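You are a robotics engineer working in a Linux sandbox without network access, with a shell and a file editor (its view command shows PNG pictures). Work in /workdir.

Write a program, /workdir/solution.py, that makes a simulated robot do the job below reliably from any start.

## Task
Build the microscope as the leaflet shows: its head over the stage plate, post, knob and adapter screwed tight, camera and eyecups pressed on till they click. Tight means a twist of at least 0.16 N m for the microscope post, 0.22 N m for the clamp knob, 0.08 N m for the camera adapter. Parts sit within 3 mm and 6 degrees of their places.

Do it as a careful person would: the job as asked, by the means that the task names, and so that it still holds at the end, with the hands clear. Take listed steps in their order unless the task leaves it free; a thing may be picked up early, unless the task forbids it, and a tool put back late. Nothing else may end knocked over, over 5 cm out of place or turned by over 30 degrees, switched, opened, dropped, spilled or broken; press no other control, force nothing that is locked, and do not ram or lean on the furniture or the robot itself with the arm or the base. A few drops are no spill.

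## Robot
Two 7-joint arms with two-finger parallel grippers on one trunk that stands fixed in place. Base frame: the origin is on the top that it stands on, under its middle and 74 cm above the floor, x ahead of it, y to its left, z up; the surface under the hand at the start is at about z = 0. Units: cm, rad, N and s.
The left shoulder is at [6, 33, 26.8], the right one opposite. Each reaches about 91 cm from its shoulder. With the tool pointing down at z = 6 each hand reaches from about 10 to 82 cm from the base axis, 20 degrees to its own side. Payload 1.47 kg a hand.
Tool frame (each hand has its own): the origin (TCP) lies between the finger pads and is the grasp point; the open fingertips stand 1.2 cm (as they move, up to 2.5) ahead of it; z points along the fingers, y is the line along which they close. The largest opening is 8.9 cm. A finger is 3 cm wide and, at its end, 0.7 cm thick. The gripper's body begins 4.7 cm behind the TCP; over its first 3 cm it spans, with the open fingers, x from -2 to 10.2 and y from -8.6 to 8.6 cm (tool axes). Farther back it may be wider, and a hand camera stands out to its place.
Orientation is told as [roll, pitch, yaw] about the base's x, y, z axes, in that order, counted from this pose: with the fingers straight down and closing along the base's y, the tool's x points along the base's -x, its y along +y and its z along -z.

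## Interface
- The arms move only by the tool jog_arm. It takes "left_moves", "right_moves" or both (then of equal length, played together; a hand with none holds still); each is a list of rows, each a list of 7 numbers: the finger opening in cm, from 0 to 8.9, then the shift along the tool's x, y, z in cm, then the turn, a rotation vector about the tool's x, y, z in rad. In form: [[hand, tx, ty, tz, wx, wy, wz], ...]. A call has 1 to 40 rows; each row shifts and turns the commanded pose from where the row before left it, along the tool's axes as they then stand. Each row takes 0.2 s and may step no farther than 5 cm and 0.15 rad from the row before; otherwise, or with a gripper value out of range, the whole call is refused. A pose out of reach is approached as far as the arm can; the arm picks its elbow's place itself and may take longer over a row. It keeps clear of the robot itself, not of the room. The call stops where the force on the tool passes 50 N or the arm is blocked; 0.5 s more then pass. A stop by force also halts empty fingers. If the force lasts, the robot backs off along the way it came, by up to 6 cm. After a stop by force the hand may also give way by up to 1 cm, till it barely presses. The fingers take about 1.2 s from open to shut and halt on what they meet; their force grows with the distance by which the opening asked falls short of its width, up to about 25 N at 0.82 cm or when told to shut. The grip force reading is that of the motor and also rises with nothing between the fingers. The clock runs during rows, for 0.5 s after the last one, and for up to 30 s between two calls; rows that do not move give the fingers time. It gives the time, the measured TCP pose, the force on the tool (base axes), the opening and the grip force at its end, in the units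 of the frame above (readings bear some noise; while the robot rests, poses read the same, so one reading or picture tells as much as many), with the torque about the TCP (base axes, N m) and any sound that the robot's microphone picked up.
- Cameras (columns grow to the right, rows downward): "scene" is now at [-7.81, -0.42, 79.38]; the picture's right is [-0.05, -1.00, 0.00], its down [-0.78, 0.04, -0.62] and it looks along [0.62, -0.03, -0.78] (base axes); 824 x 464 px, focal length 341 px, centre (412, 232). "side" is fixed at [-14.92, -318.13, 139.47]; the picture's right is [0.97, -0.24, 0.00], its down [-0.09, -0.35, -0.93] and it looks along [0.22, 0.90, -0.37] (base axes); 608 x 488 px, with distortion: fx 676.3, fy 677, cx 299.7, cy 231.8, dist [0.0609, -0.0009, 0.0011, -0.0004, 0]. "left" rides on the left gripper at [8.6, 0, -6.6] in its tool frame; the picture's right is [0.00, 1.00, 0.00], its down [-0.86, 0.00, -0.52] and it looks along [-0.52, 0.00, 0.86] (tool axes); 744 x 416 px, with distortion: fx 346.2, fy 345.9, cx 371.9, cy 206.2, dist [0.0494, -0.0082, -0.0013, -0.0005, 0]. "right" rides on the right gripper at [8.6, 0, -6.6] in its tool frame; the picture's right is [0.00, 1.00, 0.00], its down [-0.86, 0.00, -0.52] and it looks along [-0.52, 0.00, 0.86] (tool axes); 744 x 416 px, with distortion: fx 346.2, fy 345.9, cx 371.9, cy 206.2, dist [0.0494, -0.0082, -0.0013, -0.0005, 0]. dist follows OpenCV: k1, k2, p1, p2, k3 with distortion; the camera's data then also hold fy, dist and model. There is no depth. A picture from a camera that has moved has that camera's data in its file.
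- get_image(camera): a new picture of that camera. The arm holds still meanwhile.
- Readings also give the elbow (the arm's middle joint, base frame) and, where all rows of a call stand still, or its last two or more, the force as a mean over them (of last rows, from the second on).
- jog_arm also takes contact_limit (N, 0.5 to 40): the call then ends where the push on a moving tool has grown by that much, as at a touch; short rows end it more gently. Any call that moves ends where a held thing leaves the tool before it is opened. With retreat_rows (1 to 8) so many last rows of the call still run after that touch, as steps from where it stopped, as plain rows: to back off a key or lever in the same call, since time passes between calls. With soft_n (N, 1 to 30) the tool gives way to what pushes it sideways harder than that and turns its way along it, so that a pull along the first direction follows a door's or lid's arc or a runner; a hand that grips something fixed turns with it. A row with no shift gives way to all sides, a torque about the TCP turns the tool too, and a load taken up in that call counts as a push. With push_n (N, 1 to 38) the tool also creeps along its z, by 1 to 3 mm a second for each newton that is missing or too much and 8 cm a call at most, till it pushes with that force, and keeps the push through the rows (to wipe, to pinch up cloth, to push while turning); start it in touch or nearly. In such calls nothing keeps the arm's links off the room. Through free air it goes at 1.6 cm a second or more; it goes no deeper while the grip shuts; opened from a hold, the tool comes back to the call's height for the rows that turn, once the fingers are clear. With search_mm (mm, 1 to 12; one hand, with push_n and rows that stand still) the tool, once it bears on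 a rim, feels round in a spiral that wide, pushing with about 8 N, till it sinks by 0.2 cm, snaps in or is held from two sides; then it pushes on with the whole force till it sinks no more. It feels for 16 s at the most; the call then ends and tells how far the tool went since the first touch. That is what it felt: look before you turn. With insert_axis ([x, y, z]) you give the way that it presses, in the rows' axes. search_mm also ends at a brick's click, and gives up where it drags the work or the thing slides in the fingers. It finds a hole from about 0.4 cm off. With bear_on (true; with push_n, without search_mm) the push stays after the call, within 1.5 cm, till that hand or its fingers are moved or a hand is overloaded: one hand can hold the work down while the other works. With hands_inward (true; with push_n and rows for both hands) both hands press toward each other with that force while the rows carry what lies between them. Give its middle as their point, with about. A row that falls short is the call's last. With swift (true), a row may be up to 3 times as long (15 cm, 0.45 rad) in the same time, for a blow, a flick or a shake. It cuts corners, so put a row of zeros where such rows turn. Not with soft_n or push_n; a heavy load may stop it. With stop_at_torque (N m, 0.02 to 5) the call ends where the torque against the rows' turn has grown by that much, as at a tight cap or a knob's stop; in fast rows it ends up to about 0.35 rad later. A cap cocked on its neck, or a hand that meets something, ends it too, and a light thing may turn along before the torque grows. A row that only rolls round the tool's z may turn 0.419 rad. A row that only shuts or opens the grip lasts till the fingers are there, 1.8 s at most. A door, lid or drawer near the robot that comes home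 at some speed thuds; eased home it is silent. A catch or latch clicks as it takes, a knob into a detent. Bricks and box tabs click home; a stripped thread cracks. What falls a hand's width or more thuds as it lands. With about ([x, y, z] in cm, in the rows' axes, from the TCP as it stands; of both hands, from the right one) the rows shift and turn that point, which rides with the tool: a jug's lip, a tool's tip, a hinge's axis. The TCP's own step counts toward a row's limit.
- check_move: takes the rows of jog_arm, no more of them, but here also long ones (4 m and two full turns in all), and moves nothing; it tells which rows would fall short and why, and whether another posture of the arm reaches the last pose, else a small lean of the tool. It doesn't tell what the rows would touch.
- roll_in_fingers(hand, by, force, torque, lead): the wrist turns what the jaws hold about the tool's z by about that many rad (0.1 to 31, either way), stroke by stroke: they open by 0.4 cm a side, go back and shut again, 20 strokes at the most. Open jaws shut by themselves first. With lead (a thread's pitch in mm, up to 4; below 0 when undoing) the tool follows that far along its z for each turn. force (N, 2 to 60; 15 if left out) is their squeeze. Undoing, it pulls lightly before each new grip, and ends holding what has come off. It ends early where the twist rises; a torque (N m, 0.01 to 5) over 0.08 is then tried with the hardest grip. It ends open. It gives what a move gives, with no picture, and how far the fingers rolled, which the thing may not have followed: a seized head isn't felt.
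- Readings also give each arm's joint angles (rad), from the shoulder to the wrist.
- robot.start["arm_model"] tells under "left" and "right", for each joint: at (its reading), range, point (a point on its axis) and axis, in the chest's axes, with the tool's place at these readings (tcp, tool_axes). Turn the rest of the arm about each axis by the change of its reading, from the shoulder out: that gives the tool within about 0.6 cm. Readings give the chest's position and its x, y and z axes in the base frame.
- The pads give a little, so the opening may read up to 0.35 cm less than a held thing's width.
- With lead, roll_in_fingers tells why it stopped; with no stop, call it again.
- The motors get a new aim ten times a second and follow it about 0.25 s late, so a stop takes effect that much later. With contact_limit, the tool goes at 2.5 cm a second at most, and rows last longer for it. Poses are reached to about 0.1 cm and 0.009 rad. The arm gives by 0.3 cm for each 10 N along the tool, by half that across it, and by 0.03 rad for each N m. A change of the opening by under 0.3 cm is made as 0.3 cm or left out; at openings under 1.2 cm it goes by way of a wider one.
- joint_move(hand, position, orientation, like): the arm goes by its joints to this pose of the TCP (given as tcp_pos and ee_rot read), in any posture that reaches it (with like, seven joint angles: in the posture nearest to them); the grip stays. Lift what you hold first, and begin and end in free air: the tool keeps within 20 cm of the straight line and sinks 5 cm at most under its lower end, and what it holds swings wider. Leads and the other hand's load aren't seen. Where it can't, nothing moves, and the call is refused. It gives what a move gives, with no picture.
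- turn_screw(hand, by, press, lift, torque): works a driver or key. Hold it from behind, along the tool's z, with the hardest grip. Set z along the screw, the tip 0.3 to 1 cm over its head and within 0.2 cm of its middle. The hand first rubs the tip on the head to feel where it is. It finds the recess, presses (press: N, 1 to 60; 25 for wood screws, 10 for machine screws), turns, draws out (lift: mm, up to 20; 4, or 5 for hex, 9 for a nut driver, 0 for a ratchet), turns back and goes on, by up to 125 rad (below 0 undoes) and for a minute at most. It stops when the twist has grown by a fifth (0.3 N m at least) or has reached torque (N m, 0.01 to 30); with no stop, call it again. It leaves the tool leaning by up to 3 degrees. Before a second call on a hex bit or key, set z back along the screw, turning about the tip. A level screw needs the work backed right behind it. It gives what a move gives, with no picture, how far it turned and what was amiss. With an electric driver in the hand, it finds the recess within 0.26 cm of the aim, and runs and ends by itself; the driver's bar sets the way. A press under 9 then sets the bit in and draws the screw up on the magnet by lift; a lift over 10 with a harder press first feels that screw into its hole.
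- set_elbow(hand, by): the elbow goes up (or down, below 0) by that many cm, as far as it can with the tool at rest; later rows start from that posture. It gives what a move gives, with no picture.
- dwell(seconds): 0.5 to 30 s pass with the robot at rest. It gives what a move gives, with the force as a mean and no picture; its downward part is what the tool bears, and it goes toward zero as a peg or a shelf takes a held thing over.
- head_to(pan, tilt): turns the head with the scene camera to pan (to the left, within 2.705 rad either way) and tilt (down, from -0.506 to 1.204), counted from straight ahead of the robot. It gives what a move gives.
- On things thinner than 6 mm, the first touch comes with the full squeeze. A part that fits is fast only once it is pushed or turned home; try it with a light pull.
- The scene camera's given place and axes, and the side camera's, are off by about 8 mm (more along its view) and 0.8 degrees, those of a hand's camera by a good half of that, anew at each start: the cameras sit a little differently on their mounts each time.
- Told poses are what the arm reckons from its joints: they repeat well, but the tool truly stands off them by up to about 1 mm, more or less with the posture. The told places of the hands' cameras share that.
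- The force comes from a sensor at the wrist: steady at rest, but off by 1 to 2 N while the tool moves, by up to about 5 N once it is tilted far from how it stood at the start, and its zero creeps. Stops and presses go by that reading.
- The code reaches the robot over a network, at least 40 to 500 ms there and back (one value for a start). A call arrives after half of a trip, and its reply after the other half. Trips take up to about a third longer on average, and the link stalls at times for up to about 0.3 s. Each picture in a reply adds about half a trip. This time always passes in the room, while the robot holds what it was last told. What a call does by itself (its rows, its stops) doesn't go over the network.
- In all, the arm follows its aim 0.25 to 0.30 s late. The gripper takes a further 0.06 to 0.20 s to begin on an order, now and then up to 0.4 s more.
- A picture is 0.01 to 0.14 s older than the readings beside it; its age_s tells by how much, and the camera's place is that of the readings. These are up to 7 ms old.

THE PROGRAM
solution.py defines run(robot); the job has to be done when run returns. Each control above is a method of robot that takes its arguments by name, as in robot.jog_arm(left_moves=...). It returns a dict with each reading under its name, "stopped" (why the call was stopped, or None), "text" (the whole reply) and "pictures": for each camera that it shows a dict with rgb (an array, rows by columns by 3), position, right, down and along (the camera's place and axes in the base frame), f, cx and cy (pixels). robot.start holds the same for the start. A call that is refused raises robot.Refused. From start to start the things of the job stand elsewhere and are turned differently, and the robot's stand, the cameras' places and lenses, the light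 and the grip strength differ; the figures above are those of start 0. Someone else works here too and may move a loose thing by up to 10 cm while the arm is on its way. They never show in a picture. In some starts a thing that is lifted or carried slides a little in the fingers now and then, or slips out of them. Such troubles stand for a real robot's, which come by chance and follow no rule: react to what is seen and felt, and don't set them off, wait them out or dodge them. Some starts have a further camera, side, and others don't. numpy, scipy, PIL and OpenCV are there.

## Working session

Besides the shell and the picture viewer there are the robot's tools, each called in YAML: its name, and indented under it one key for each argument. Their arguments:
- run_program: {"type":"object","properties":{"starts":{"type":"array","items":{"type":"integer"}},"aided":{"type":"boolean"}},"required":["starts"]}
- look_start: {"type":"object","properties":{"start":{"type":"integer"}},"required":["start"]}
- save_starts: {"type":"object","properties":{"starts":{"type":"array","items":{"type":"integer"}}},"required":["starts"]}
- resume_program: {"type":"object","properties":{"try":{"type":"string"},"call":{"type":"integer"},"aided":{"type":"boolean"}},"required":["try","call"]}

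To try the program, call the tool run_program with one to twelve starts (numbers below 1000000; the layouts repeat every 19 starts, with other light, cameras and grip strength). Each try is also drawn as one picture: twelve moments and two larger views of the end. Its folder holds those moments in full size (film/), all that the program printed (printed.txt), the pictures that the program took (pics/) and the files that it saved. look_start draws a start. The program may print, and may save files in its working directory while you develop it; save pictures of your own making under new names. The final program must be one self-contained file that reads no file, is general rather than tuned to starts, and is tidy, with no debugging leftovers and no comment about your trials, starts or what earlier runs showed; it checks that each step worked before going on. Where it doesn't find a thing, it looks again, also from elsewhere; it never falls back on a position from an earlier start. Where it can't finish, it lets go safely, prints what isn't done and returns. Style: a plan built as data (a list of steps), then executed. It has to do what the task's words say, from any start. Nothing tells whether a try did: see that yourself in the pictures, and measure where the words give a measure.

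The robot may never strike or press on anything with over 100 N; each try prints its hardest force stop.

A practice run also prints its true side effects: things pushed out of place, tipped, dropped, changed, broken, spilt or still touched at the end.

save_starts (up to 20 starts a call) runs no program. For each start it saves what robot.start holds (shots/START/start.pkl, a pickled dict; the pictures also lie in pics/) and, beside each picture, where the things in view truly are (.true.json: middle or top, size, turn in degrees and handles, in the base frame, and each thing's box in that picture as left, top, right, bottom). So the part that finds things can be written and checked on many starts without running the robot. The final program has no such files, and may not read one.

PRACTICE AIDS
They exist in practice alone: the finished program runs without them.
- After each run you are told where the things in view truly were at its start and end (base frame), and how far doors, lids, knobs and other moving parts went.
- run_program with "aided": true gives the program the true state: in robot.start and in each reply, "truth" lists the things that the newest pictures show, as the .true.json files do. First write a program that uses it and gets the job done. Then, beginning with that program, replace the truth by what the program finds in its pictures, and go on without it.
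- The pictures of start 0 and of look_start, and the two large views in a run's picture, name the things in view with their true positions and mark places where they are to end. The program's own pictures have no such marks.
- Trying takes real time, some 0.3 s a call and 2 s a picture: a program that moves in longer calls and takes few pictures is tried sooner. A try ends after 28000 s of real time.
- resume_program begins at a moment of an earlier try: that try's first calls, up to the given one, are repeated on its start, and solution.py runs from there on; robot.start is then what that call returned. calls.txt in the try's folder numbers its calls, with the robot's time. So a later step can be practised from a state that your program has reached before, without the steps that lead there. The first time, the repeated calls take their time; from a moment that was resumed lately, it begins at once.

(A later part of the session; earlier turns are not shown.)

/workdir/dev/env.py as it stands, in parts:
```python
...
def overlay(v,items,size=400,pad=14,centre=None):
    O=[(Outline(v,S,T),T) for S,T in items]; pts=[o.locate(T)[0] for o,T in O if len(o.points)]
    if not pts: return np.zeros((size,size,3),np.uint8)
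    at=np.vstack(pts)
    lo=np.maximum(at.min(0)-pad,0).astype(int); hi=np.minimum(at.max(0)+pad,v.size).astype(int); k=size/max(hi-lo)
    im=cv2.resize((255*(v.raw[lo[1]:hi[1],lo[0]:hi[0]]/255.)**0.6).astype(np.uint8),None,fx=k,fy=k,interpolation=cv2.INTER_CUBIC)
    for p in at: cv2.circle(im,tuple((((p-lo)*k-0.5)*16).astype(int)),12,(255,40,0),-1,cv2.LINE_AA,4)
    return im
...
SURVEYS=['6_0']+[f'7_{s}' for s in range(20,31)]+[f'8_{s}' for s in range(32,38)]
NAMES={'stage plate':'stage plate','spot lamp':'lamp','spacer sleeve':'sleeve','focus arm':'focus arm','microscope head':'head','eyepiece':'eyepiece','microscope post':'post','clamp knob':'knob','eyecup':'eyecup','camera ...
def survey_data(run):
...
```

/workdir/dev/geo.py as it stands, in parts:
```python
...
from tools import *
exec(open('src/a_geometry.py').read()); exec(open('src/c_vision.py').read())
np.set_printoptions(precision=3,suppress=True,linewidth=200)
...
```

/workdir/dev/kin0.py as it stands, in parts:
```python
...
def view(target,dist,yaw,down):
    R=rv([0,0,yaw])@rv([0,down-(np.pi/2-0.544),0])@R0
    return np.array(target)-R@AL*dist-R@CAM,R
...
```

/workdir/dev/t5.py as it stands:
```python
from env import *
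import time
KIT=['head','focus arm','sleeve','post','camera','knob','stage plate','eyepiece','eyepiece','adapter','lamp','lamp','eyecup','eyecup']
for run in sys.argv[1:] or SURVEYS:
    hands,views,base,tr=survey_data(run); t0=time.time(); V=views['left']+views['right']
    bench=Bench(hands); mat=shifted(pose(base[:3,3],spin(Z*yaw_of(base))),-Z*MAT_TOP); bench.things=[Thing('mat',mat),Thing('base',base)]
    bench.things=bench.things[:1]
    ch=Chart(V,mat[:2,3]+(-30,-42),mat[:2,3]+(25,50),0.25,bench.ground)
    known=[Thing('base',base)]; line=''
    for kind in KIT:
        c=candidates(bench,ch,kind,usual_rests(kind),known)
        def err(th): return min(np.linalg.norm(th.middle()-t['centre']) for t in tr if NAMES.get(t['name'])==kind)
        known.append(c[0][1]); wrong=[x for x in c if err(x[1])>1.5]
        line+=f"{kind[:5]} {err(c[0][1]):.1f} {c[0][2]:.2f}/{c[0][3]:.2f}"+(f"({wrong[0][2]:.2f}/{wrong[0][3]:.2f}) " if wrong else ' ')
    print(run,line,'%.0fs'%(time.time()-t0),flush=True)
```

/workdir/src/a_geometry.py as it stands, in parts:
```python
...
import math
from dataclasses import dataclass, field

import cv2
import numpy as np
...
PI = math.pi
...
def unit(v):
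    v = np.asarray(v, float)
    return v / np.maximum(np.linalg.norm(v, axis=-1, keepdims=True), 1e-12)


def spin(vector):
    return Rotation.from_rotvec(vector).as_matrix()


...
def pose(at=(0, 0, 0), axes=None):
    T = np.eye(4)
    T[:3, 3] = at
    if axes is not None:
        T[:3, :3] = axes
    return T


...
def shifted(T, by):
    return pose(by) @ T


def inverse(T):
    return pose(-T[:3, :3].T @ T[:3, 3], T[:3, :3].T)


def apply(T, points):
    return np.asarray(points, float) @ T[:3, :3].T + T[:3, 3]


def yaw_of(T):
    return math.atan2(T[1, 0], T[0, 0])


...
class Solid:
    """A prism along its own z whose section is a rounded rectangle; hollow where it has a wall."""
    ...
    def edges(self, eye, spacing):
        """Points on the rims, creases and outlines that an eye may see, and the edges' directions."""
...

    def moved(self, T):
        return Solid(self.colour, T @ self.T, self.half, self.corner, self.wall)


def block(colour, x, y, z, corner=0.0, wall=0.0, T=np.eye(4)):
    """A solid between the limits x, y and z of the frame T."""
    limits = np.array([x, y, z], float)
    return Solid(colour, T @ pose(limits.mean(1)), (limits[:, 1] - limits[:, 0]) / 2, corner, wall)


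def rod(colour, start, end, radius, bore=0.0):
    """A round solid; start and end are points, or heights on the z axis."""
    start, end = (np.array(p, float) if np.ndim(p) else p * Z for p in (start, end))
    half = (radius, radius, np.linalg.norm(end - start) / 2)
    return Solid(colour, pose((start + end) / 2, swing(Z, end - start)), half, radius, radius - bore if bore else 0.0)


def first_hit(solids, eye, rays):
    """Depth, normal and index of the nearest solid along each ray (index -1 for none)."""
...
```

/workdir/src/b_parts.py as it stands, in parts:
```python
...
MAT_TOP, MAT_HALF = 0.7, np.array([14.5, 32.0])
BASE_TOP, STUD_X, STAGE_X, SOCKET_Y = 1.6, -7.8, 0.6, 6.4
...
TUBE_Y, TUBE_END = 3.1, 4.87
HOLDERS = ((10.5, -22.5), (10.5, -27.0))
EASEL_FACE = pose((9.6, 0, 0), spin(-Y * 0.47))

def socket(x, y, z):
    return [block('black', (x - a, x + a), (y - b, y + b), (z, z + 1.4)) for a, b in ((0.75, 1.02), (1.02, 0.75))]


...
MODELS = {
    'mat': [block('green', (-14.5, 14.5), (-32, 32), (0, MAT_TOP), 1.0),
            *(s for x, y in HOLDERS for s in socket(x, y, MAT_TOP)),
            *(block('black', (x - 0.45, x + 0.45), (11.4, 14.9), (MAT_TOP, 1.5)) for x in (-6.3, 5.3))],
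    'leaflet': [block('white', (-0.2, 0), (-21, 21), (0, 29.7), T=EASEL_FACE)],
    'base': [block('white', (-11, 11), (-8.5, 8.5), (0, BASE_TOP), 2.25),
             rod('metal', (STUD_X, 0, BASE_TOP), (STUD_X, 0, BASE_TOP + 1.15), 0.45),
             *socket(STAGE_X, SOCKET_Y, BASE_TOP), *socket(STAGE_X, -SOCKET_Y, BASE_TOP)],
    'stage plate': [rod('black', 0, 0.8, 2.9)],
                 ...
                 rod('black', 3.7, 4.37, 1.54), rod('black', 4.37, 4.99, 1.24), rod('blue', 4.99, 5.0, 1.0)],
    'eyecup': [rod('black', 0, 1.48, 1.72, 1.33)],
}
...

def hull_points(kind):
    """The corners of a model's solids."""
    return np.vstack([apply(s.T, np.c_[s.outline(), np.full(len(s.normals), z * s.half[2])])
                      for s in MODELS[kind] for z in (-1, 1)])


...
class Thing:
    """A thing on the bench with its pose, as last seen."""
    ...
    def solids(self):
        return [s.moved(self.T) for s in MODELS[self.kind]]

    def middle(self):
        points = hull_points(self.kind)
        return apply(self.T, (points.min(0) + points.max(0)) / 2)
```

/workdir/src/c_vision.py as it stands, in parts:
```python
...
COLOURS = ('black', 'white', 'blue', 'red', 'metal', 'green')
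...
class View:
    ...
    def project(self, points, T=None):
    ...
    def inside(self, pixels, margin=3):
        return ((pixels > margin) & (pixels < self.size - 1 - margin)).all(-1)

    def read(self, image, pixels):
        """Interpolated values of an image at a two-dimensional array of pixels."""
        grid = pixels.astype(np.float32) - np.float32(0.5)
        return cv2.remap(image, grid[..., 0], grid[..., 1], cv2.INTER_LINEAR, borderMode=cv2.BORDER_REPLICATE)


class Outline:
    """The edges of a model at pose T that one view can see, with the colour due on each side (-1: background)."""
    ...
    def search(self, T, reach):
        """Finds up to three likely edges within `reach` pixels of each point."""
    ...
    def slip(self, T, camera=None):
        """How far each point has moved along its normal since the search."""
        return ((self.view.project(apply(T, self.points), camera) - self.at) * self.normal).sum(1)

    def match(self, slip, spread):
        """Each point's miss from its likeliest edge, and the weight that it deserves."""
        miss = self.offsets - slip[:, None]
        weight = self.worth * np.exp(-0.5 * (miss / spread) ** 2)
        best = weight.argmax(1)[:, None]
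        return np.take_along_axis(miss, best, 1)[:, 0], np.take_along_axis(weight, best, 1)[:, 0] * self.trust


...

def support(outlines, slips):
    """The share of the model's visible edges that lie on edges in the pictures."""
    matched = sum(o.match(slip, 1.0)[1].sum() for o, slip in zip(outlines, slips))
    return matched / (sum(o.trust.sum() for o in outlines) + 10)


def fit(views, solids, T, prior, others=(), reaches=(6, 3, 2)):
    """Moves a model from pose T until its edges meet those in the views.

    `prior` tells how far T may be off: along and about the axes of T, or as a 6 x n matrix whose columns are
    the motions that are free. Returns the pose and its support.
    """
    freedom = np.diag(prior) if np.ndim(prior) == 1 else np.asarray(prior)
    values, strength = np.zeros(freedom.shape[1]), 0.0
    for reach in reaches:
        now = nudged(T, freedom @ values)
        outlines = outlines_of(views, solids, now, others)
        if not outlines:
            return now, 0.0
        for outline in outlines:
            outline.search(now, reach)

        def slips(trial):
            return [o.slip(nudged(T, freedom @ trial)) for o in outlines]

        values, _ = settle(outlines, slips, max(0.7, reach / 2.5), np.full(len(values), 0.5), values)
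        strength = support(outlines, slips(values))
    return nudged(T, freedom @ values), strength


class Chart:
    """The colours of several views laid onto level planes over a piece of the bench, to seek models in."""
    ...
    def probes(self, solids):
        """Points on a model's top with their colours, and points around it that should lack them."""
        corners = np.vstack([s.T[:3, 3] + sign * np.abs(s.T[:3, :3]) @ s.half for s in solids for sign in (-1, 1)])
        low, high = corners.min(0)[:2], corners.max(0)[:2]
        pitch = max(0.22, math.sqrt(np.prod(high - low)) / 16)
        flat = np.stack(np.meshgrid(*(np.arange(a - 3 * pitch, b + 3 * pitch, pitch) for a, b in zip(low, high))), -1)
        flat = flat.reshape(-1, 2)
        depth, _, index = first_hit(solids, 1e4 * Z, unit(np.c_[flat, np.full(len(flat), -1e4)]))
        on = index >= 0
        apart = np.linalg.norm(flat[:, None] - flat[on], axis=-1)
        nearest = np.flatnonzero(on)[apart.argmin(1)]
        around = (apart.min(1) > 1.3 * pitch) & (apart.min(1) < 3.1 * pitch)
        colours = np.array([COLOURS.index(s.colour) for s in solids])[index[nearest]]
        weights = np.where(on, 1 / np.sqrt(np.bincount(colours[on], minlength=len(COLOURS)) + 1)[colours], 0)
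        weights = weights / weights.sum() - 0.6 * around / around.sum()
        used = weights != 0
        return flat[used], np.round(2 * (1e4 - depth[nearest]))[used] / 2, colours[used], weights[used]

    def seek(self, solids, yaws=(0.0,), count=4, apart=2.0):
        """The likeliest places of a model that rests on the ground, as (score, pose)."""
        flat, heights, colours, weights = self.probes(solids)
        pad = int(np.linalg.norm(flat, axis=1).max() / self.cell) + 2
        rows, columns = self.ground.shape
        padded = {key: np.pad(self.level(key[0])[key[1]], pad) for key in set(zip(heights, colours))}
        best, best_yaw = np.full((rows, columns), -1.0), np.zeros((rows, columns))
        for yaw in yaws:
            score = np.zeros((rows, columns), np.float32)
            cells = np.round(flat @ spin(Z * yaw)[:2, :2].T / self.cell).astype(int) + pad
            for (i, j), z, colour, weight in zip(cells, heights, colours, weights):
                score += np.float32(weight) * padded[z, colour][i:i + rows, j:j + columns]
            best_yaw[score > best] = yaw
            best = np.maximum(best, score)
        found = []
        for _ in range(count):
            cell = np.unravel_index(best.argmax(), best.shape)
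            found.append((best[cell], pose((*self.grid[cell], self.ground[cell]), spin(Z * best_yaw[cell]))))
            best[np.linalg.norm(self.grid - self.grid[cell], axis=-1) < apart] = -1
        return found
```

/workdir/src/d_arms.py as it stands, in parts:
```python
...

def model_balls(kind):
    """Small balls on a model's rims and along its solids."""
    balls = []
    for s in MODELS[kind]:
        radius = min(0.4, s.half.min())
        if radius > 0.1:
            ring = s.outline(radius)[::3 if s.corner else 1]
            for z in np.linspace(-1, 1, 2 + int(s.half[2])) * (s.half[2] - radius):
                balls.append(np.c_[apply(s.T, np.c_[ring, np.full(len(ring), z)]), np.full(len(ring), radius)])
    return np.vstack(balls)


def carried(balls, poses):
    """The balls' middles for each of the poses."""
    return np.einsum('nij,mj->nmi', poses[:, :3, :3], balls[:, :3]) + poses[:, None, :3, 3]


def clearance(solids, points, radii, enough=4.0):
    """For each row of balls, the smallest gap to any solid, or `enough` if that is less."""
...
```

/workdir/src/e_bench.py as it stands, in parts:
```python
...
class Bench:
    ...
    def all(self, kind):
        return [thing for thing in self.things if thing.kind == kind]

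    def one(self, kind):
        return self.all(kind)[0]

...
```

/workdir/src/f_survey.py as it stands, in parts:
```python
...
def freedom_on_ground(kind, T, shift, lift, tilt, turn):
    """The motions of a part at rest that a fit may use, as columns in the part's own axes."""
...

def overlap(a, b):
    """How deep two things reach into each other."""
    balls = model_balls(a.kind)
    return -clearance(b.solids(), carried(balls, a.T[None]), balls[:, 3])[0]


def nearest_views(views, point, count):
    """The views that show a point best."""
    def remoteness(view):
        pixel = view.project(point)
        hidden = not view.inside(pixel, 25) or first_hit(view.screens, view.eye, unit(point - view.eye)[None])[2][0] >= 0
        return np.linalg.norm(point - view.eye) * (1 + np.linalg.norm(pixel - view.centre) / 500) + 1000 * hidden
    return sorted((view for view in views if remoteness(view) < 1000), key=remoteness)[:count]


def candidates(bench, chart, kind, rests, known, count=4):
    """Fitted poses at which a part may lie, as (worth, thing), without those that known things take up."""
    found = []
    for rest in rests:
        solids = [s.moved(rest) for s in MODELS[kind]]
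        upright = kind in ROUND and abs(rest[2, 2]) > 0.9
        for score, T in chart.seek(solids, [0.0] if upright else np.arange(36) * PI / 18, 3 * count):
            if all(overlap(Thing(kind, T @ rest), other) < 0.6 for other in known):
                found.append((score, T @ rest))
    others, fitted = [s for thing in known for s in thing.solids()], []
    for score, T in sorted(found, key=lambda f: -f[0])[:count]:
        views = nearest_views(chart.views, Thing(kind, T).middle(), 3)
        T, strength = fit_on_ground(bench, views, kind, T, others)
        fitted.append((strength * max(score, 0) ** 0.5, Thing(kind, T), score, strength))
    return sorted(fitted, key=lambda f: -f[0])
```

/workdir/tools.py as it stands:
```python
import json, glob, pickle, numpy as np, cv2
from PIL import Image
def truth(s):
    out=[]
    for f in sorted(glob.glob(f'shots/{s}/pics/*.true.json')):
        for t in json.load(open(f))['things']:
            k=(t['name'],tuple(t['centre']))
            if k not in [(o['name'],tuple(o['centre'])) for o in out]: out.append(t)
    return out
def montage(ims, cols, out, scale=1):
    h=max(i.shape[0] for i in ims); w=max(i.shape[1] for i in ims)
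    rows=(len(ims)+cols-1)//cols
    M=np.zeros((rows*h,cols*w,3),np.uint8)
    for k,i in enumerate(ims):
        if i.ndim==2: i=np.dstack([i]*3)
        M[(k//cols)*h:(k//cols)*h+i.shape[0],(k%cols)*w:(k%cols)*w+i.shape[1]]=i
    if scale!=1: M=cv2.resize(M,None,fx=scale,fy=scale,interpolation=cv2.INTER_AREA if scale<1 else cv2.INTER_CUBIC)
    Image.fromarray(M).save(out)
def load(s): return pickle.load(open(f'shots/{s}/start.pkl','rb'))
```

```bash
cd /workdir && cat > dev/t6.py <<'E'
from env import *
import time
ims=[]
for run in SURVEYS:
    hands,views,base,tr=survey_data(run); t0=time.time(); V=views['left']+views['right']
    mat=shifted(pose(base[:3,3],spin(Z*yaw_of(base))),-Z*MAT_TOP)
    ch=Chart(V,(5,-48),(45,45),0.6)
    out=[]
    for sc,T in ch.seek(MODELS['leaflet'],np.arange(-0.35,0.36,0.035),3,3):
        T2,st=fit(V,MODELS['leaflet'],T,freedom_on_ground('leaflet',T,3,0.01,0.001,0.1),(),(20,10,5,2))
        out.append((round(float(sc),2),round(st,2),T2[:2,3],round(np.degrees(yaw_of(T2)))+90))
    h=[]
    for x,y in HOLDERS:
        T=mat@pose((x,y,MAT_TOP)); T2,st=fit(nearest_views(V,T[:3,3],4),socket(0,0,0),T,np.array([.5,.5,.01,.001,.001,.01])); h+=[(inverse(mat)@T2)[:2,3]]
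    print(run,[(t['centre'][:2],t['yaw']) for t in tr if 'leaf' in t['name']],out[:2],h,'%.1f'%(time.time()-t0))
    if run=='6_0':
        T=max([(fit(V,MODELS['leaflet'],T,freedom_on_ground('leaflet',T,3,0.01,0.001,0.1),(),(20,10,5,2))) for sc,T in ch.seek(MODELS['leaflet'],np.arange(-0.35,0.36,0.035),3,3)],key=lambda f:f[1])[0]
        ims=[overlay(v,[(MODELS['leaflet'],T),(MODELS['mat'],mat)],size=700) for v in (views['right'][4],views['right'][3],views['left'][3],views['left'][1])]
montage(ims,2,'pics/m1.png')
E
python3 dev/t6.py | sed 's/array//g;s/np.float64//g'
```

```text
6_0 [([25.8, -18.7], 90.0)] [(0.39, (0.05), ([ 34.61, -19.25]), 93), (0.37, (0.05), ([ 35.14, -20.99]), 93)] [([ 10.33, -22.37]), ([ 10.54, -26.89])] 1.0
7_20 [] [(0.34, (0.05), ([35.09, -0.67]), 90), (0.34, (0.03), ([35.69,  1.79]), 90)] [([ 10.34, -22.54]), ([ 10.85, -27.01])] 0.9
7_21 [] [(0.34, (0.04), ([35.63, -5.65]), 91), (0.32, (0.56), ([21.05, -1.89]), 86)] [([ 10.63, -22.52]), ([ 10.66, -27.08])] 0.9
7_22 [([21.1, -6.8], 88.0)] [(0.34, (0.04), ([33.95, -6.19]), 90), (0.34, (0.07), ([ 33.  , -10.03]), 87)] [([ 10.72, -22.56]), ([ 10.59, -27.11])] 0.9
7_23 [([20.7, 3.4], 82.0)] [(0.26, (0.49), ([20.23,  3.48]), 81), (0.25, (0.04), ([34.8 , -7.64]), 91)] [([ 10.7 , -22.48]), ([ 10.72, -27.11])] 0.9
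7_24 [([23.2, 0.3], 89.0)] [(0.31, (0.36), ([22.79,  0.31]), 90), (0.28, (0.04), ([32.12,  1.22]), 107)] [([ 10.36, -22.82]), ([ 10.77, -26.86])] 0.9
7_25 [] [(0.3, (0.58), ([20.27, -3.35]), 88), (0.28, (0.04), ([34.19, -2.12]), 94)] [([ 10.71, -22.49]), ([ 10.58, -27.02])] 0.9
7_26 [([21.0, -2.6], 93.0)] [(0.31, (0.03), ([ 33.82, -10.39]), 87), (0.29, (0.42), ([20.74, -2.64]), 93)] [([ 10.77, -22.53]), ([ 10.68, -26.94])] 0.9
7_27 [([21.3, -6.0], 93.0)] [(0.26, (0.03), ([ 35.2 , -21.68]), 89), (0.25, (0.05), ([34.07, -7.49]), 97)] [([ 10.31, -22.49]), ([ 10.65, -27.05])] 0.9
7_28 [([19.6, -5.6], 89.0)] [(0.43, (0.06), ([34.01, -4.9 ]), 81), (0.41, (0.05), ([33.37, -9.9 ]), 85)] [([ 10.48, -22.48]), ([ 10.65, -26.99])] 1.0
7_29 [] [(0.3, (0.48), ([19.56, -3.82]), 81), (0.3, (0.05), ([33.59, -7.45]), 90)] [([ 10.37, -22.28]), ([ 10.61, -26.99])] 0.9
7_30 [([19.9, -3.5], 79.0)] [(0.3, (0.05), ([35.34, -4.52]), 88), (0.29, (0.04), ([35.5 , -7.27]), 97)] [([ 10.55, -22.67]), ([ 10.71, -26.88])] 0.9
8_32 [([22.0, -1.2], 92.0)] [(0.31, (0.04), ([34.87, -4.43]), 93), (0.3, (0.54), ([21.74, -1.17]), 91)] [([ 10.6 , -22.62]), ([ 10.64, -27.04])] 0.9
8_33 [([20.3, 2.7], 79.0)] [(0.29, (0.54), ([19.97,  2.72]), 79), (0.28, (0.03), ([34.05,  2.23]), 95)] [([ 10.68, -22.72]), ([ 10.67, -26.93])] 0.9
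8_34 [] [(0.4, (0.05), ([34.33, -6.61]), 86), (0.39, (0.06), ([34.39,  5.89]), 86)] [([ 10.32, -22.47]), ([ 10.72, -27.01])] 1.0
8_35 [] [(0.31, (0.07), ([ 34.9 , -10.31]), 89), (0.3, (0.04), ([35.47, -6.71]), 87)] [([ 10.71, -22.55]), ([ 10.45, -26.93])] 1.0
8_36 [] [(0.31, (0.48), ([22.01, -0.75]), 99), (0.29, (0.42), ([22.54, -4.17]), 99)] [([ 10.55, -22.56]), ([ 10.54, -26.89])] 0.9
8_37 [([22.7, -13.1], 91.0)] [(0.32, (0.06), ([ 35.58, -21.14]), 94), (0.32, (0.04), ([ 35.59, -17.11]), 89)] [([ 10.69, -22.61]), ([ 10.7 , -26.83])] 0.9
```

View /workdir/pics/m1.png

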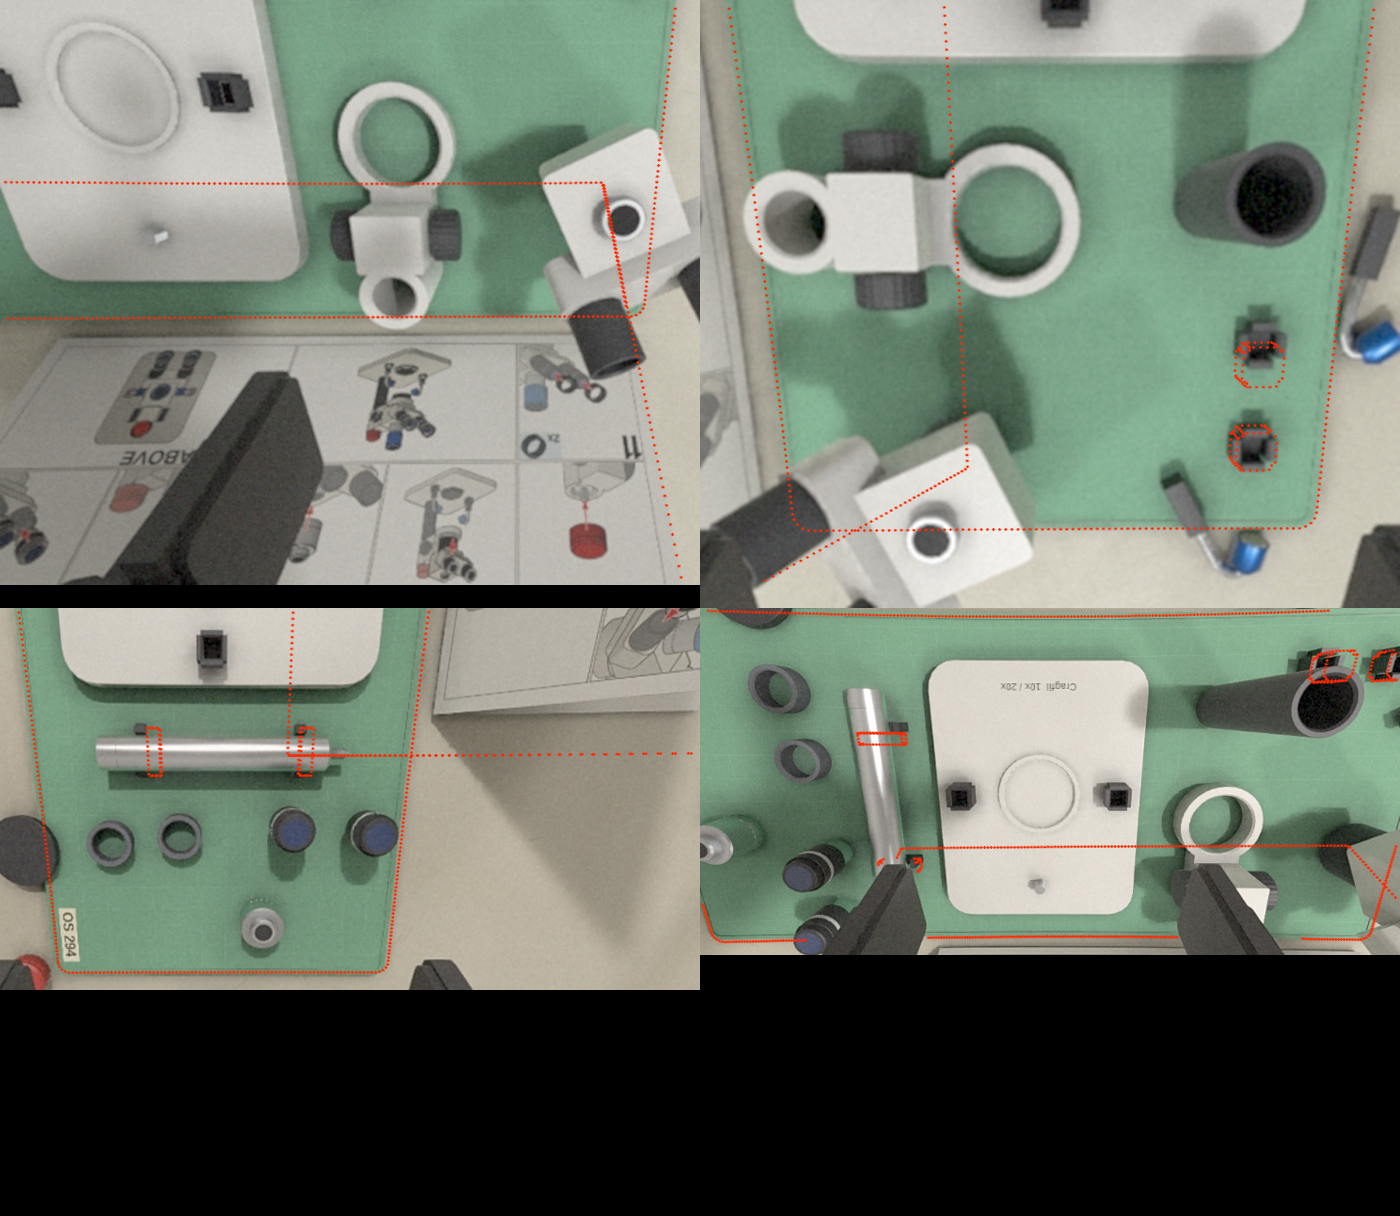

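```bash
cd /workdir && python3 - <<'E'
p='src/b_parts.py'; s=open(p).read()
s=s.replace("HOLDERS = ((10.5, -22.5), (10.5, -27.0))","HOLDERS = ((10.6, -21.5), (10.6, -26.8))").replace("for x in (-6.3, 5.3))","for x in (-6.0, 6.1))").replace("(11.4, 14.9), (MAT_TOP, 1.5)","(11.3, 15.0), (MAT_TOP, 1.7)")
open(p,'w').write(s)
p='src/c_vision.py'; s=open(p).read()
s=s.replace("""        weights = np.where(on, 1 / np.sqrt(np.bincount(colours[on], minlength=len(COLOURS)) + 1)[colours], 0)
""","""        weights = np.where(on, 1 / np.sqrt(np.bincount(index[on]) + 1)[index[nearest]], 0)
""")
open(p,'w').write(s)
p='src/f_survey.py'; s=open(p).read()
s+='''

def find_leaflet(views, mat):
    """The easel's pose behind the mat, or None."""
    chart = Chart(views, (5, -48), (mat[0, 3] - 23, 45), 0.6)
    fits = [fit(views, MODELS['leaflet'], T, freedom_on_ground('leaflet', T, 3, 0.01, 0.001, 0.1), (), (20, 10, 5, 2))
            for _, T in chart.seek(MODELS['leaflet'], np.arange(-0.5, 0.51, 0.035), 4, 3)]
    T, strength = max(fits, key=lambda f: f[1])
    return T if strength > 0.18 else None
'''
s=s.replace("""            if all(overlap(Thing(kind, T @ rest), other) < 0.6 for other in known):""","""            if all(overlap(Thing(kind, T @ rest), other) < 0.8 for other in known):""")
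open(p,'w').write(s)
p='dev/t5.py'; s=open(p).read()
s=s.replace("known=[Thing('base',base)]; line=''","L=find_leaflet(V,mat); known=[Thing('base',base),Thing('leaflet',L)]+[Thing('holder',mat@pose((x,y,MAT_TOP))) for x,y in HOLDERS]; MODELS['holder']=socket(0,0,0); line=str(L[:2,3])+str([t['centre'][:2] for t in tr if 'leaf' in t['name']])")
s=s.replace("""        line+=f""","""        if kind in('post',) or err(c[0][1])>0.35 or (wrong and wrong[0][0]>0.8*c[0][0]): line+=f""")
open(p,'w').write(s)
E
python3 dev/t5.py
```

```text
Traceback (most recent call last):
  File "/workdir/dev/t5.py", line 9, in <module>
    L=find_leaflet(V,mat); known=[Thing('base',base),Thing('leaflet',L)]+[Thing('holder',mat@pose((x,y,MAT_TOP))) for x,y in HOLDERS]; MODELS['holder']=socket(0,0,0); line=str(L[:2,3])+str([t['centre'][:2] for t in tr if 'leaf' in t['name']])
                                                                                                                                                                                ~^^^^^^
TypeError: 'NoneType' object is not subscriptable
```

```bash
cd /workdir && cat > dev/t6.py <<'E'
from env import *
import time
for run in SURVEYS:
    hands,views,base,tr=survey_data(run); t0=time.time(); V=views['left']+views['right']
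    mat=shifted(pose(base[:3,3],spin(Z*yaw_of(base))),-Z*MAT_TOP)
    ch=Chart(V,(5,-48),(mat[0,3]-23,45),0.6)
    out=[]
    for sc,T in ch.seek(MODELS['leaflet'],np.arange(-0.35,0.36,0.035),3,3):
        T2,st=fit(V,MODELS['leaflet'],T,freedom_on_ground('leaflet',T,3,0.01,0.001,0.1),(),(20,10,5,2))
        out.append((round(float(sc),2),round(st,2),T[:2,3],T2[:2,3],round(np.degrees(yaw_of(T2)))+90))
    print(run,[(t['centre'][:2],t['yaw']) for t in tr if 'leaf' in t['name']],out[:2])
    if run=='7_22': break
E
python3 dev/t6.py | sed 's/array//g;s/np.float64//g'
```

```text
6_0 [([25.8, -18.7], 90.0)] [(0.26, (0.07), ([ 17.6, -19.8]), ([ 18.16, -19.51]), 95), (0.25, (0.04), ([ 17.6, -16.8]), ([ 16.94, -17.39]), 90)]
7_20 [] [(0.24, (0.11), ([18.8,  0.6]), ([19.83,  1.81]), 90), (0.23, (0.14), ([18.8,  3.6]), ([19.38,  2.64]), 90)]
7_21 [] [(0.28, (0.56), ([18.8, -2.4]), ([21.05, -1.9 ]), 86), (0.26, (0.45), ([18.8,  0.6]), ([21.23,  0.57]), 86)]
7_22 [([21.1, -6.8], 88.0)] [(0.27, (0.52), ([18.8, -6. ]), ([20.9, -6.7]), 88), (0.24, (0.56), ([18.8, -9. ]), ([20.88, -6.97]), 88)]
```

```bash
cd /workdir && python3 - <<'E'
p='src/c_vision.py'; s=open(p).read()
s=s.replace("count=4, apart=2.0):","count=4, apart=2.0, allowed=True):").replace("        found = []\n        for _ in range(count):","        best, found = np.where(allowed, best, -1), []\n        for _ in range(count):")
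open(p,'w').write(s)
p='src/f_survey.py'; s=open(p).read()
s=s.replace("    chart = Chart(views, (5, -48), (mat[0, 3] - 23, 45), 0.6)\n","    chart = Chart(views, (5, -55), (mat[0, 3] - 5, 50), 0.6)\n    behind = chart.grid[..., 0] < mat[0, 3] - 23.5\n").replace("0.035), 4, 3)]","0.035), 4, 3, behind)]")
open(p,'w').write(s)
E
python3 dev/t5.py
```

```text
6_0 [ 25.39 -18.63][[25.8, -18.7]]post 0.1 0.79/0.54(0.69/0.43)  10s
7_20 [21.42  1.63][]post 0.3 0.77/0.34(0.69/0.27)  10s
7_21 [21.05 -1.89][]post 0.0 0.78/0.38(0.69/0.29) lamp 0.4 0.48/0.47(0.36/0.20) eyecu 0.5 0.59/0.24(0.50/0.15)  9s
7_22 [20.89 -6.92][[21.1, -6.8]]post 0.1 0.79/0.34(0.69/0.27)  10s
7_23 [20.22  3.48][[20.7, 3.4]]post 0.1 0.79/0.46(0.65/0.24) eyecu 0.4 0.65/0.20(0.50/0.16)  10s
7_24 [22.79  0.32][[23.2, 0.3]]post 0.3 0.78/0.44(0.68/0.39)  10s
7_25 [20.27 -3.35][]post 0.2 0.77/0.42(0.63/0.35)  9s
7_26 [20.74 -2.63][[21.0, -2.6]]post 0.2 0.79/0.36(0.70/0.32)  9s
7_27 [20.88 -6.03][[21.3, -6.0]]post 0.1 0.76/0.43(0.69/0.31)  9s
7_28 [19.09 -5.59][[19.6, -5.6]]post 0.2 0.76/0.28(0.69/0.22) lamp 0.5 0.78/0.40(0.46/0.46) eyecu 0.4 0.55/0.21(0.51/0.17)  9s
7_29 [19.56 -3.82][]post 0.1 0.79/0.49(0.64/0.45) knob 0.4 0.77/0.50(0.39/0.09)  9s
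7_30 [19.43 -3.48][[19.9, -3.5]]post 0.0 0.77/0.40(0.68/0.31)  9s
8_32 [21.74 -1.17][[22.0, -1.2]]post 0.2 0.76/0.49(0.66/0.39)  9s
8_33 [19.97  2.72][[20.3, 2.7]]post 0.1 0.79/0.52(0.64/0.44)  9s
8_34 [18.62  6.8 ][]post 0.4 0.78/0.41(0.68/0.25) lamp 0.4 0.76/0.45(0.49/0.44)  10s
8_35 [19.82 -4.41][]post 0.1 0.78/0.23(0.68/0.18)  10s
8_36 [22.01 -0.75][]post 2.0 0.69/0.33(0.69/0.33)  10s
8_37 [ 22.15 -13.12][[22.7, -13.1]]post 0.1 0.76/0.36(0.67/0.24) eyecu 0.0 0.58/0.32(0.51/0.31) eyecu 34.4 0.51/0.31(0.51/0.31)  10s
```

```bash
cd /workdir && python3 - <<'E'
p='src/b_parts.py'; s=open(p).read()
s=s.replace("EASEL_FACE = pose((9.6, 0, 0)","EASEL_FACE = pose((9.2, 0, 0)")
s=s.replace("""            *(s for x, y in HOLDERS for s in socket(x, y, MAT_TOP)),
            *(block('black', (x - 0.45, x + 0.45), (11.3, 15.0), (MAT_TOP, 1.7)) for x in (-6.0, 6.1))],""","""@@""").replace("1.0),\n@@","""1.0)],
    'fixtures': [*(s for x, y in HOLDERS for s in socket(x, y, MAT_TOP)),
                 *(block('black', (x - 0.45, x + 0.45), (11.3, 15.0), (MAT_TOP, 1.15)) for x in (-6.0, 6.1)),
                 *(block('black', (x - 0.45, x + 0.45), (y, y + 0.5), (MAT_TOP, 1.9))
                   for x in (-6.0, 6.1) for y in (11.3, 14.5))],""")
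s=s.replace("""             *socket(STAGE_X, SOCKET_Y""","""             rod('white', (STAGE_X, 0, BASE_TOP), (STAGE_X, 0, BASE_TOP + 0.3), 3.45, 3.05),
             *socket(STAGE_X, SOCKET_Y""")
s=s.replace("def hull_points(kind):","@cache\ndef hull_points(kind):")
open(p,'w').write(s)
p='src/a_geometry.py'; s=open(p).read()
s=s.replace("from dataclasses import dataclass, field\n","from dataclasses import dataclass\nfrom functools import cache\n")
s=s.replace("""    def moved(self, T):
        return Solid(self.colour, T @ self.T, self.half, self.corner, self.wall)
""","""    def moved(self, T):
        return Solid(self.colour, T @ self.T, self.half, self.corner, self.wall)

    def filled(self):
        return Solid(self.colour, self.T, self.half, self.corner)
""")
open(p,'w').write(s)
p='src/d_arms.py'; s=open(p).read()
s=s.replace("def model_balls(kind):","@cache\ndef model_balls(kind):").replace("radius > 0.1:","radius > 0.1:")
open(p,'w').write(s)
p='src/c_vision.py'; s=open(p).read()
old=s[s.index("def support("):s.index("def fit(")]
new='''def support(outlines, slips):
    """The share of the model's visible edges that lie on edges in the pictures; small solids count for more."""
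    owner = np.concatenate([o.owner for o in outlines])
    matched = np.bincount(owner, np.concatenate([o.match(slip, 1.0)[1] for o, slip in zip(outlines, slips)]))
    due = np.bincount(owner, np.concatenate([o.trust for o in outlines]))
    return (matched / np.sqrt(due + 3)).sum() / (1 + (due / np.sqrt(due + 3)).sum())


'''
s=s.replace(old,new); open(p,'w').write(s)
p='src/f_survey.py'; s=open(p).read()
old=s[s.index("def overlap("):s.index("def nearest_views")]
new='''def overlap(a, b):
    """How deep two things reach into each other, their hollows counted as filled."""
    return max(-clearance([s.filled() for s in two.solids()], carried(model_balls(one.kind), one.T[None]),
                          model_balls(one.kind)[:, 3])[0] for one, two in ((a, b), (b, a)))


'''
s=s.replace(old,new); open(p,'w').write(s)
p='dev/t5.py'; s=open(p).read()
s=s.replace("+[Thing('holder',mat@pose((x,y,MAT_TOP))) for x,y in HOLDERS]; MODELS['holder']=socket(0,0,0); line=str(L[:2,3])+str([t['centre'][:2] for t in tr if 'leaf' in t['name']])","+[Thing('fixtures',mat)]; line=''")
open(p,'w').write(s)
E
python3 dev/t5.py
```

```text
Traceback (most recent call last):
  File "/workdir/dev/t5.py", line 11, in <module>
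    c=candidates(bench,ch,kind,usual_rests(kind),known)
  File "src/f_survey.py", line 99, in candidates
    if all(overlap(Thing(kind, T @ rest), other) < 0.8 for other in known):
       ~~~^^^^^^^^^^^^^^^^^^^^^^^^^^^^^^^^^^^^^^^^^^^^^^^^^^^^^^^^^^^^^^^^
  File "src/f_survey.py", line 99, in <genexpr>
    if all(overlap(Thing(kind, T @ rest), other) < 0.8 for other in known):
           ~~~~~~~^^^^^^^^^^^^^^^^^^^^^^^^^^^^^^
  File "src/f_survey.py", line 79, in overlap
    return max(-clearance([s.filled() for s in two.solids()], carried(model_balls(one.kind), one.T[None]),
  File "src/f_survey.py", line 79, in <genexpr>
    return max(-clearance([s.filled() for s in two.solids()], carried(model_balls(one.kind), one.T[None]),
                                                                      ~~~~~~~~~~~^^^^^^^^^^
  File "src/d_arms.py", line 55, in model_balls
    return np.vstack(balls)
           ~~~~~~~~~^^^^^^^
ValueError: need at least one array to concatenate
```

```bash
cd /workdir && sed -i 's/if radius > 0.1:/if radius > 0.05:/' src/d_arms.py && python3 dev/t5.py
```

```text
6_0 post 0.1 0.79/0.52(0.69/0.41)  10s
7_20 post 0.3 0.77/0.33(0.69/0.25) eyecu 0.4 0.54/0.19(0.49/0.13)  10s
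7_21 post 0.0 0.78/0.37(0.69/0.24) lamp 0.4 0.48/0.46(0.36/0.19) eyecu 0.5 0.59/0.23(0.50/0.15)  10s
7_22 post 0.1 0.79/0.32(0.69/0.26)  10s
7_23 post 0.1 0.79/0.45(0.65/0.21) eyecu 0.4 0.65/0.20(0.50/0.16)  10s
7_24 post 0.3 0.78/0.43(0.63/0.34) eyecu 0.5 0.65/0.19(0.49/0.16)  10s
7_25 post 0.2 0.77/0.44(0.63/0.30)  10s
7_26 post 0.2 0.79/0.36(0.70/0.32) eyecu 0.5 0.60/0.19(0.52/0.15)  10s
7_27 post 0.1 0.77/0.41(0.69/0.26)  10s
7_28 post 0.3 0.76/0.29(0.69/0.22) lamp 0.5 0.78/0.44(0.46/0.42) eyecu 0.4 0.55/0.21(0.51/0.17)  11s
7_29 post 0.1 0.79/0.48(0.64/0.44) knob 0.4 0.77/0.50(0.39/0.08) eyecu 0.4 0.65/0.21(0.51/0.19)  10s
7_30 post 0.0 0.77/0.39(0.68/0.29) eyecu 0.5 0.59/0.20(0.50/0.14)  10s
8_32 post 0.2 0.76/0.49(0.66/0.36)  10s
8_33 post 0.1 0.79/0.53(0.70/0.38) eyecu 0.4 0.58/0.19(0.50/0.19)  10s
8_34 post 0.4 0.78/0.40(0.68/0.25) lamp 0.4 0.76/0.44(0.49/0.40)  10s
8_35 post 0.1 0.78/0.25(0.68/0.20)  10s
8_36 post 2.0 0.69/0.27(0.69/0.27)  10s
8_37 post 0.1 0.76/0.34(0.67/0.22) eyecu 0.4 0.60/0.19(0.51/0.13)  10s
```

```bash
cd /workdir && cat > dev/v3.py <<'E'
from env import *
ims=[]
for run,kind,which in (('7_23','eyecup',1),('8_36','post',0)):
    hands,views,base,tr=survey_data(run); V=views['left']+views['right']
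    t=[t for t in tr if NAMES.get(t['name'])==kind]
    for tt in t:
        c=np.array(tt['centre'])
        T=pose(c-[0,0,0.78]) if kind=='eyecup' else pose(c+[9.025,0,0],spin(-Y*PI/2))
        for v in nearest_views(V,c,3): ims.append(overlay(v,[(MODELS[kind],T)],size=330 if kind=='eyecup' else 600))
montage(ims[:6],6,'pics/m2.png'); montage(ims[6:],3,'pics/m3.png')
montage([np.array(Image.open(f'pics/m{i}.png')) for i in(2,3)],1,'pics/m1.png',0.8)
E
python3 dev/v3.py
```

```text
(no output)
```

View /workdir/pics/m1.png

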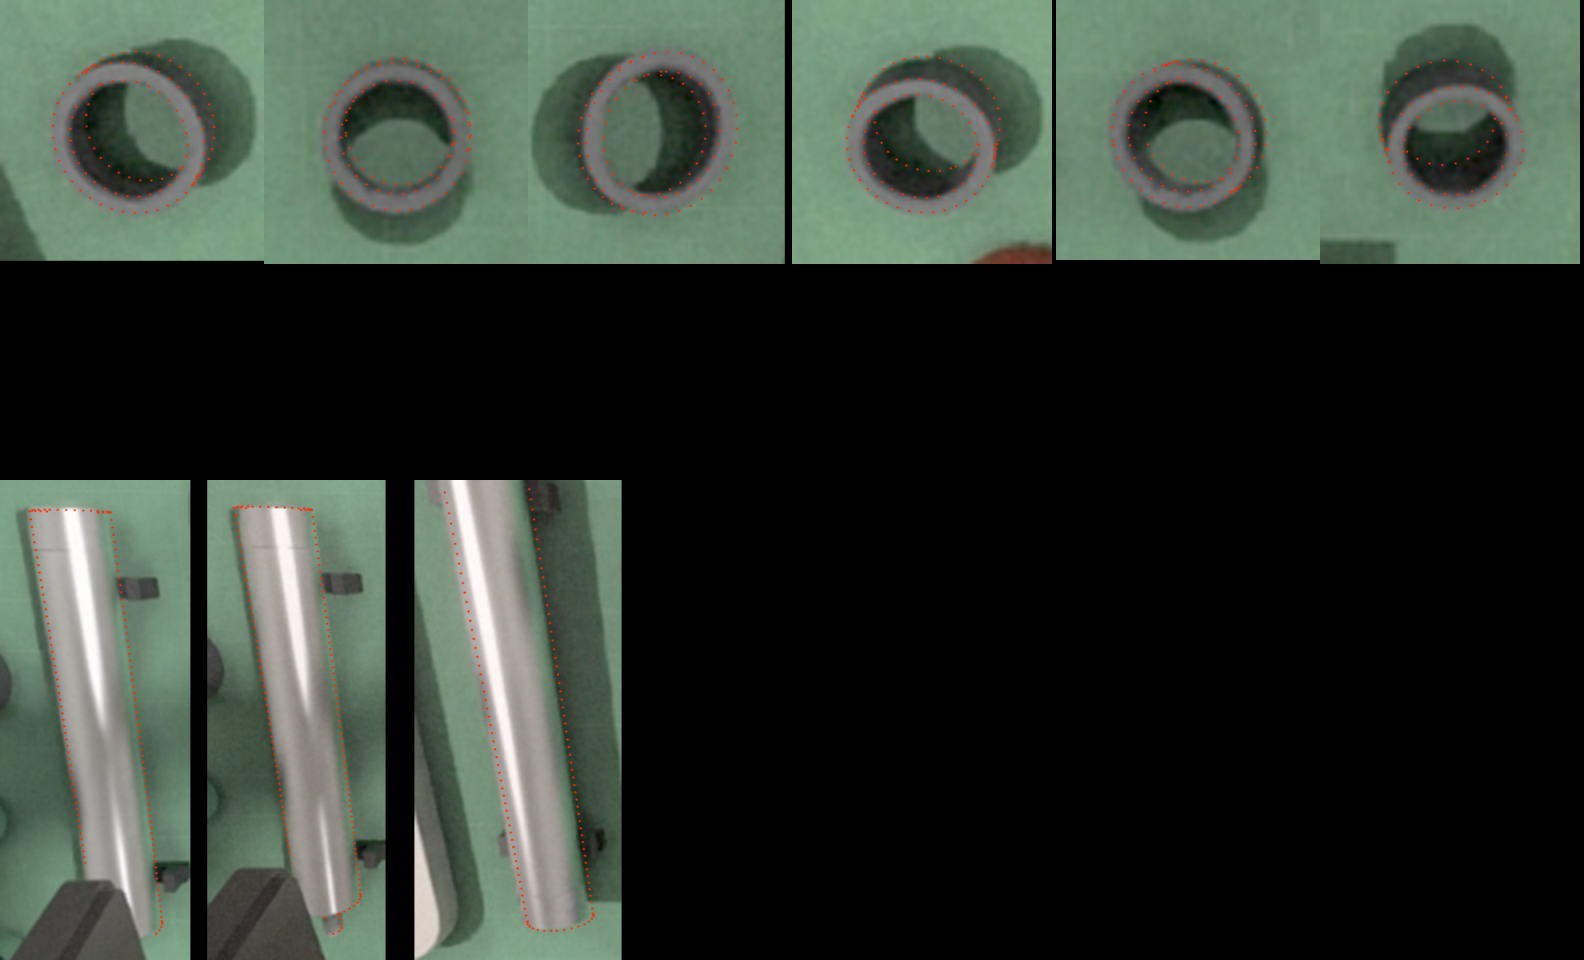

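```bash
cd /workdir && cat > dev/t7.py <<'E'
from env import *
s=MODELS['eyecup'][0]; eye=np.array([0,-14,35.])
pts,al=s.edges(eye,0.6); rays=unit(pts-eye); ac=unit(np.cross(rays,al)); d=np.linalg.norm(pts-eye,axis=1)
a=first_hit([s],eye,unit(rays-ac*0.002)); b=first_hit([s],eye,unit(rays+ac*0.002))
for i in range(len(pts)):
    if pts[i,2]>1.4 and i%2: print(pts[i],a[0][i]-d[i],a[1][i],b[0][i]-d[i],b[1][i])
E
python3 dev/t7.py | sed 's/\(\.[0-9][0-9]\)[0-9]*/\1/g'
```

```text
[1.43 0.96 1.48] -0.02 [0. 0. 1.] inf [0. 0. 0.]
[0.49 1.65 1.48] -0.03 [0. 0. 1.] inf [0. 0. 0.]
[-0.69  1.58  1.48] -0.03 [0. 0. 1.] inf [0. 0. 0.]
[-1.54  0.77  1.48] -0.02 [0. 0. 1.] inf [0. 0. 0.]
[-1.68 -0.39  1.48] 0.00 [0. 0. 1.] inf [0. 0. 0.]
[-1.03 -1.38  1.48] 0.01 [0. 0. 1.] 0.27 [-0.64 -0.77  0.  ]
[ 0.09 -1.72  1.48] 0.02 [0. 0. 1.] 0.19 [-0. -1.  0.]
[ 1.17 -1.26  1.48] 0.02 [0. 0. 1.] 0.28 [ 0.77 -0.64  0.  ]
[ 1.71 -0.22  1.48] 0.00 [0. 0. 1.] inf [0. 0. 0.]
[0.99 0.88 1.48] 0.25 [-0.77 -0.64  0.  ] 0.02 [0. 0. 1.]
[-0.07  1.33  1.48] 0.16 [-0. -1.  0.] 0.03 [0. 0. 1.]
[-1.09  0.77  1.48] 0.25 [ 0.77 -0.64  0.  ] 0.02 [0. 0. 1.]
[-1.28 -0.37  1.48] inf [0. 0. 0.] -0.00 [0. 0. 1.]
[-0.5  -1.23  1.48] inf [0. 0. 0.] -0.02 [0. 0. 1.]
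[ 0.65 -1.16  1.48] inf [0. 0. 0.] -0.02 [0. 0. 1.]
[ 1.31 -0.21  1.48] 1.40 [-0.98 -0.17  0.  ] -0.00 [0. 0. 1.]
```

```bash
cd /workdir && cat > dev/v3.py <<'E'
from env import *
ims=[]
hands,views,base,tr=survey_data('7_23'); V=views['left']+views['right']
c=np.array([t for t in tr if t['name']=='eyecup'][1]['centre']); T=pose(c-[0,0,0.78])
for v in nearest_views(V,c,3):
    o=Outline(v,MODELS['eyecup'],T); o.search(T,2); m,w=o.match(o.slip(T),1.0); r=np.linalg.norm(o.points[:,:2],axis=1)
    for name,k in (('top out',(r>1.5)&(o.points[:,2]>1.47)),('top in',(r<1.5)&(o.points[:,2]>1.47)),('bot out',(r>1.5)&(o.points[:,2]<.01)),('bot in',(r<1.5)&(o.points[:,2]<.01))):
        for bg in (0,1):
            kk=k&((o.sides.min(1)<0)==bg)
            if kk.any(): print(name,'bg' if bg else 'crease',kk.sum(),(w[kk]/o.trust[kk]).mean().round(2),end=' | ')
    px=v.project(apply(T,[[(1.52*np.cos(a),1.52*np.sin(a),1.48) for a in range(6)]])); print(v.read(v.rgb,px).mean((0,1)))
E
python3 dev/v3.py
```

```text
top out crease 14 0.42 | top out bg 25 0.22 | top in crease 17 0.48 | top in bg 12 0.06 | bot out bg 21 0.51 | bot in bg 15 0.17 | [0.4  0.42 0.46]
top out crease 12 0.46 | top out bg 23 0.24 | top in crease 15 0.68 | top in bg 12 0.11 | bot out bg 19 0.59 | bot in bg 15 0.27 | [0.33 0.34 0.38]
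top out crease 11 0.75 | top out bg 19 0.21 | top in crease 14 0.74 | top in bg 9 0.11 | bot out bg 19 0.56 | bot in bg 10 0.12 | [0.35 0.37 0.4 ]
```

```bash
cd /workdir && python3 - <<'E'
p='src/b_parts.py'; s=open(p).read()
s=s.replace("'eyecup': [rod('black', 0, 1.48, 1.72, 1.33)],","'eyecup': [rod('black', 0, 1.47, 1.72, 1.33), rod('metal', 1.47, 1.48, 1.72, 1.33)],")
open(p,'w').write(s)
p='src/f_survey.py'; s=open(p).read()
old=s[s.index("def nearest_views"):s.index("def candidates")]
new='''def hidden_share(view, thing, others=()):
    """How much of a thing lies outside a view or behind the fingers or other solids."""
    points = apply(thing.T, hull_points(thing.kind)[::5])
    depth = first_hit([*view.screens, *others], view.eye, unit(points - view.eye))[0]
    return np.mean(~view.inside(view.project(points), 10) | (depth < np.linalg.norm(points - view.eye, axis=1) - 0.5))


def best_views(views, thing, others, count=3):
    """The views that show a thing nearest and most fully."""
    return sorted(views, key=lambda view: np.linalg.norm(thing.middle() - view.eye)
                  * (1 + 4 * hidden_share(view, thing, others)))[:count]


'''
s=s.replace(old,new).replace("nearest_views(chart.views, Thing(kind, T).middle(), 3)","best_views(chart.views, Thing(kind, T), others)")
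open(p,'w').write(s)
E
python3 dev/t5.py
```

```text
6_0 post 0.2 0.79/0.46(0.69/0.34)  10s
7_20 post 0.2 0.77/0.34(0.69/0.28)  10s
7_21 post 0.2 0.78/0.36(0.69/0.27) lamp 0.9 0.48/0.29(0.36/0.21)  10s
7_22 post 0.2 0.79/0.24(0.69/0.22)  10s
7_23 post 0.1 0.79/0.46(0.69/0.29)  10s
7_24 post 0.1 0.78/0.46(0.68/0.35)  10s
7_25 post 0.1 0.77/0.49(0.68/0.35)  10s
7_26 post 0.2 0.79/0.35(0.70/0.29)  10s
7_27 post 0.0 0.77/0.42(0.69/0.33)  9s
7_28 post 0.2 0.76/0.42(0.69/0.34) lamp 0.4 0.78/0.41(0.46/0.42)  10s
7_29 post 0.1 0.79/0.49(0.69/0.38) knob 0.4 0.77/0.50(0.39/0.08)  9s
7_30 post 0.1 0.77/0.38(0.68/0.22) adapt 0.8 0.51/0.19(0.35/0.18) lamp 0.7 0.77/0.50(0.44/0.30)  10s
8_32 post 0.1 0.76/0.43(0.66/0.29)  10s
8_33 post 0.1 0.79/0.50(0.70/0.34)  10s
8_34 post 0.2 0.78/0.34(0.68/0.31) eyepi 0.4 0.63/0.33(0.34/0.04)  9s
8_35 post 0.1 0.78/0.34(0.68/0.25)  10s
8_36 post 0.1 0.79/0.44(0.69/0.29)  10s
8_37 post 0.3 0.76/0.30(0.67/0.23)  10s
```

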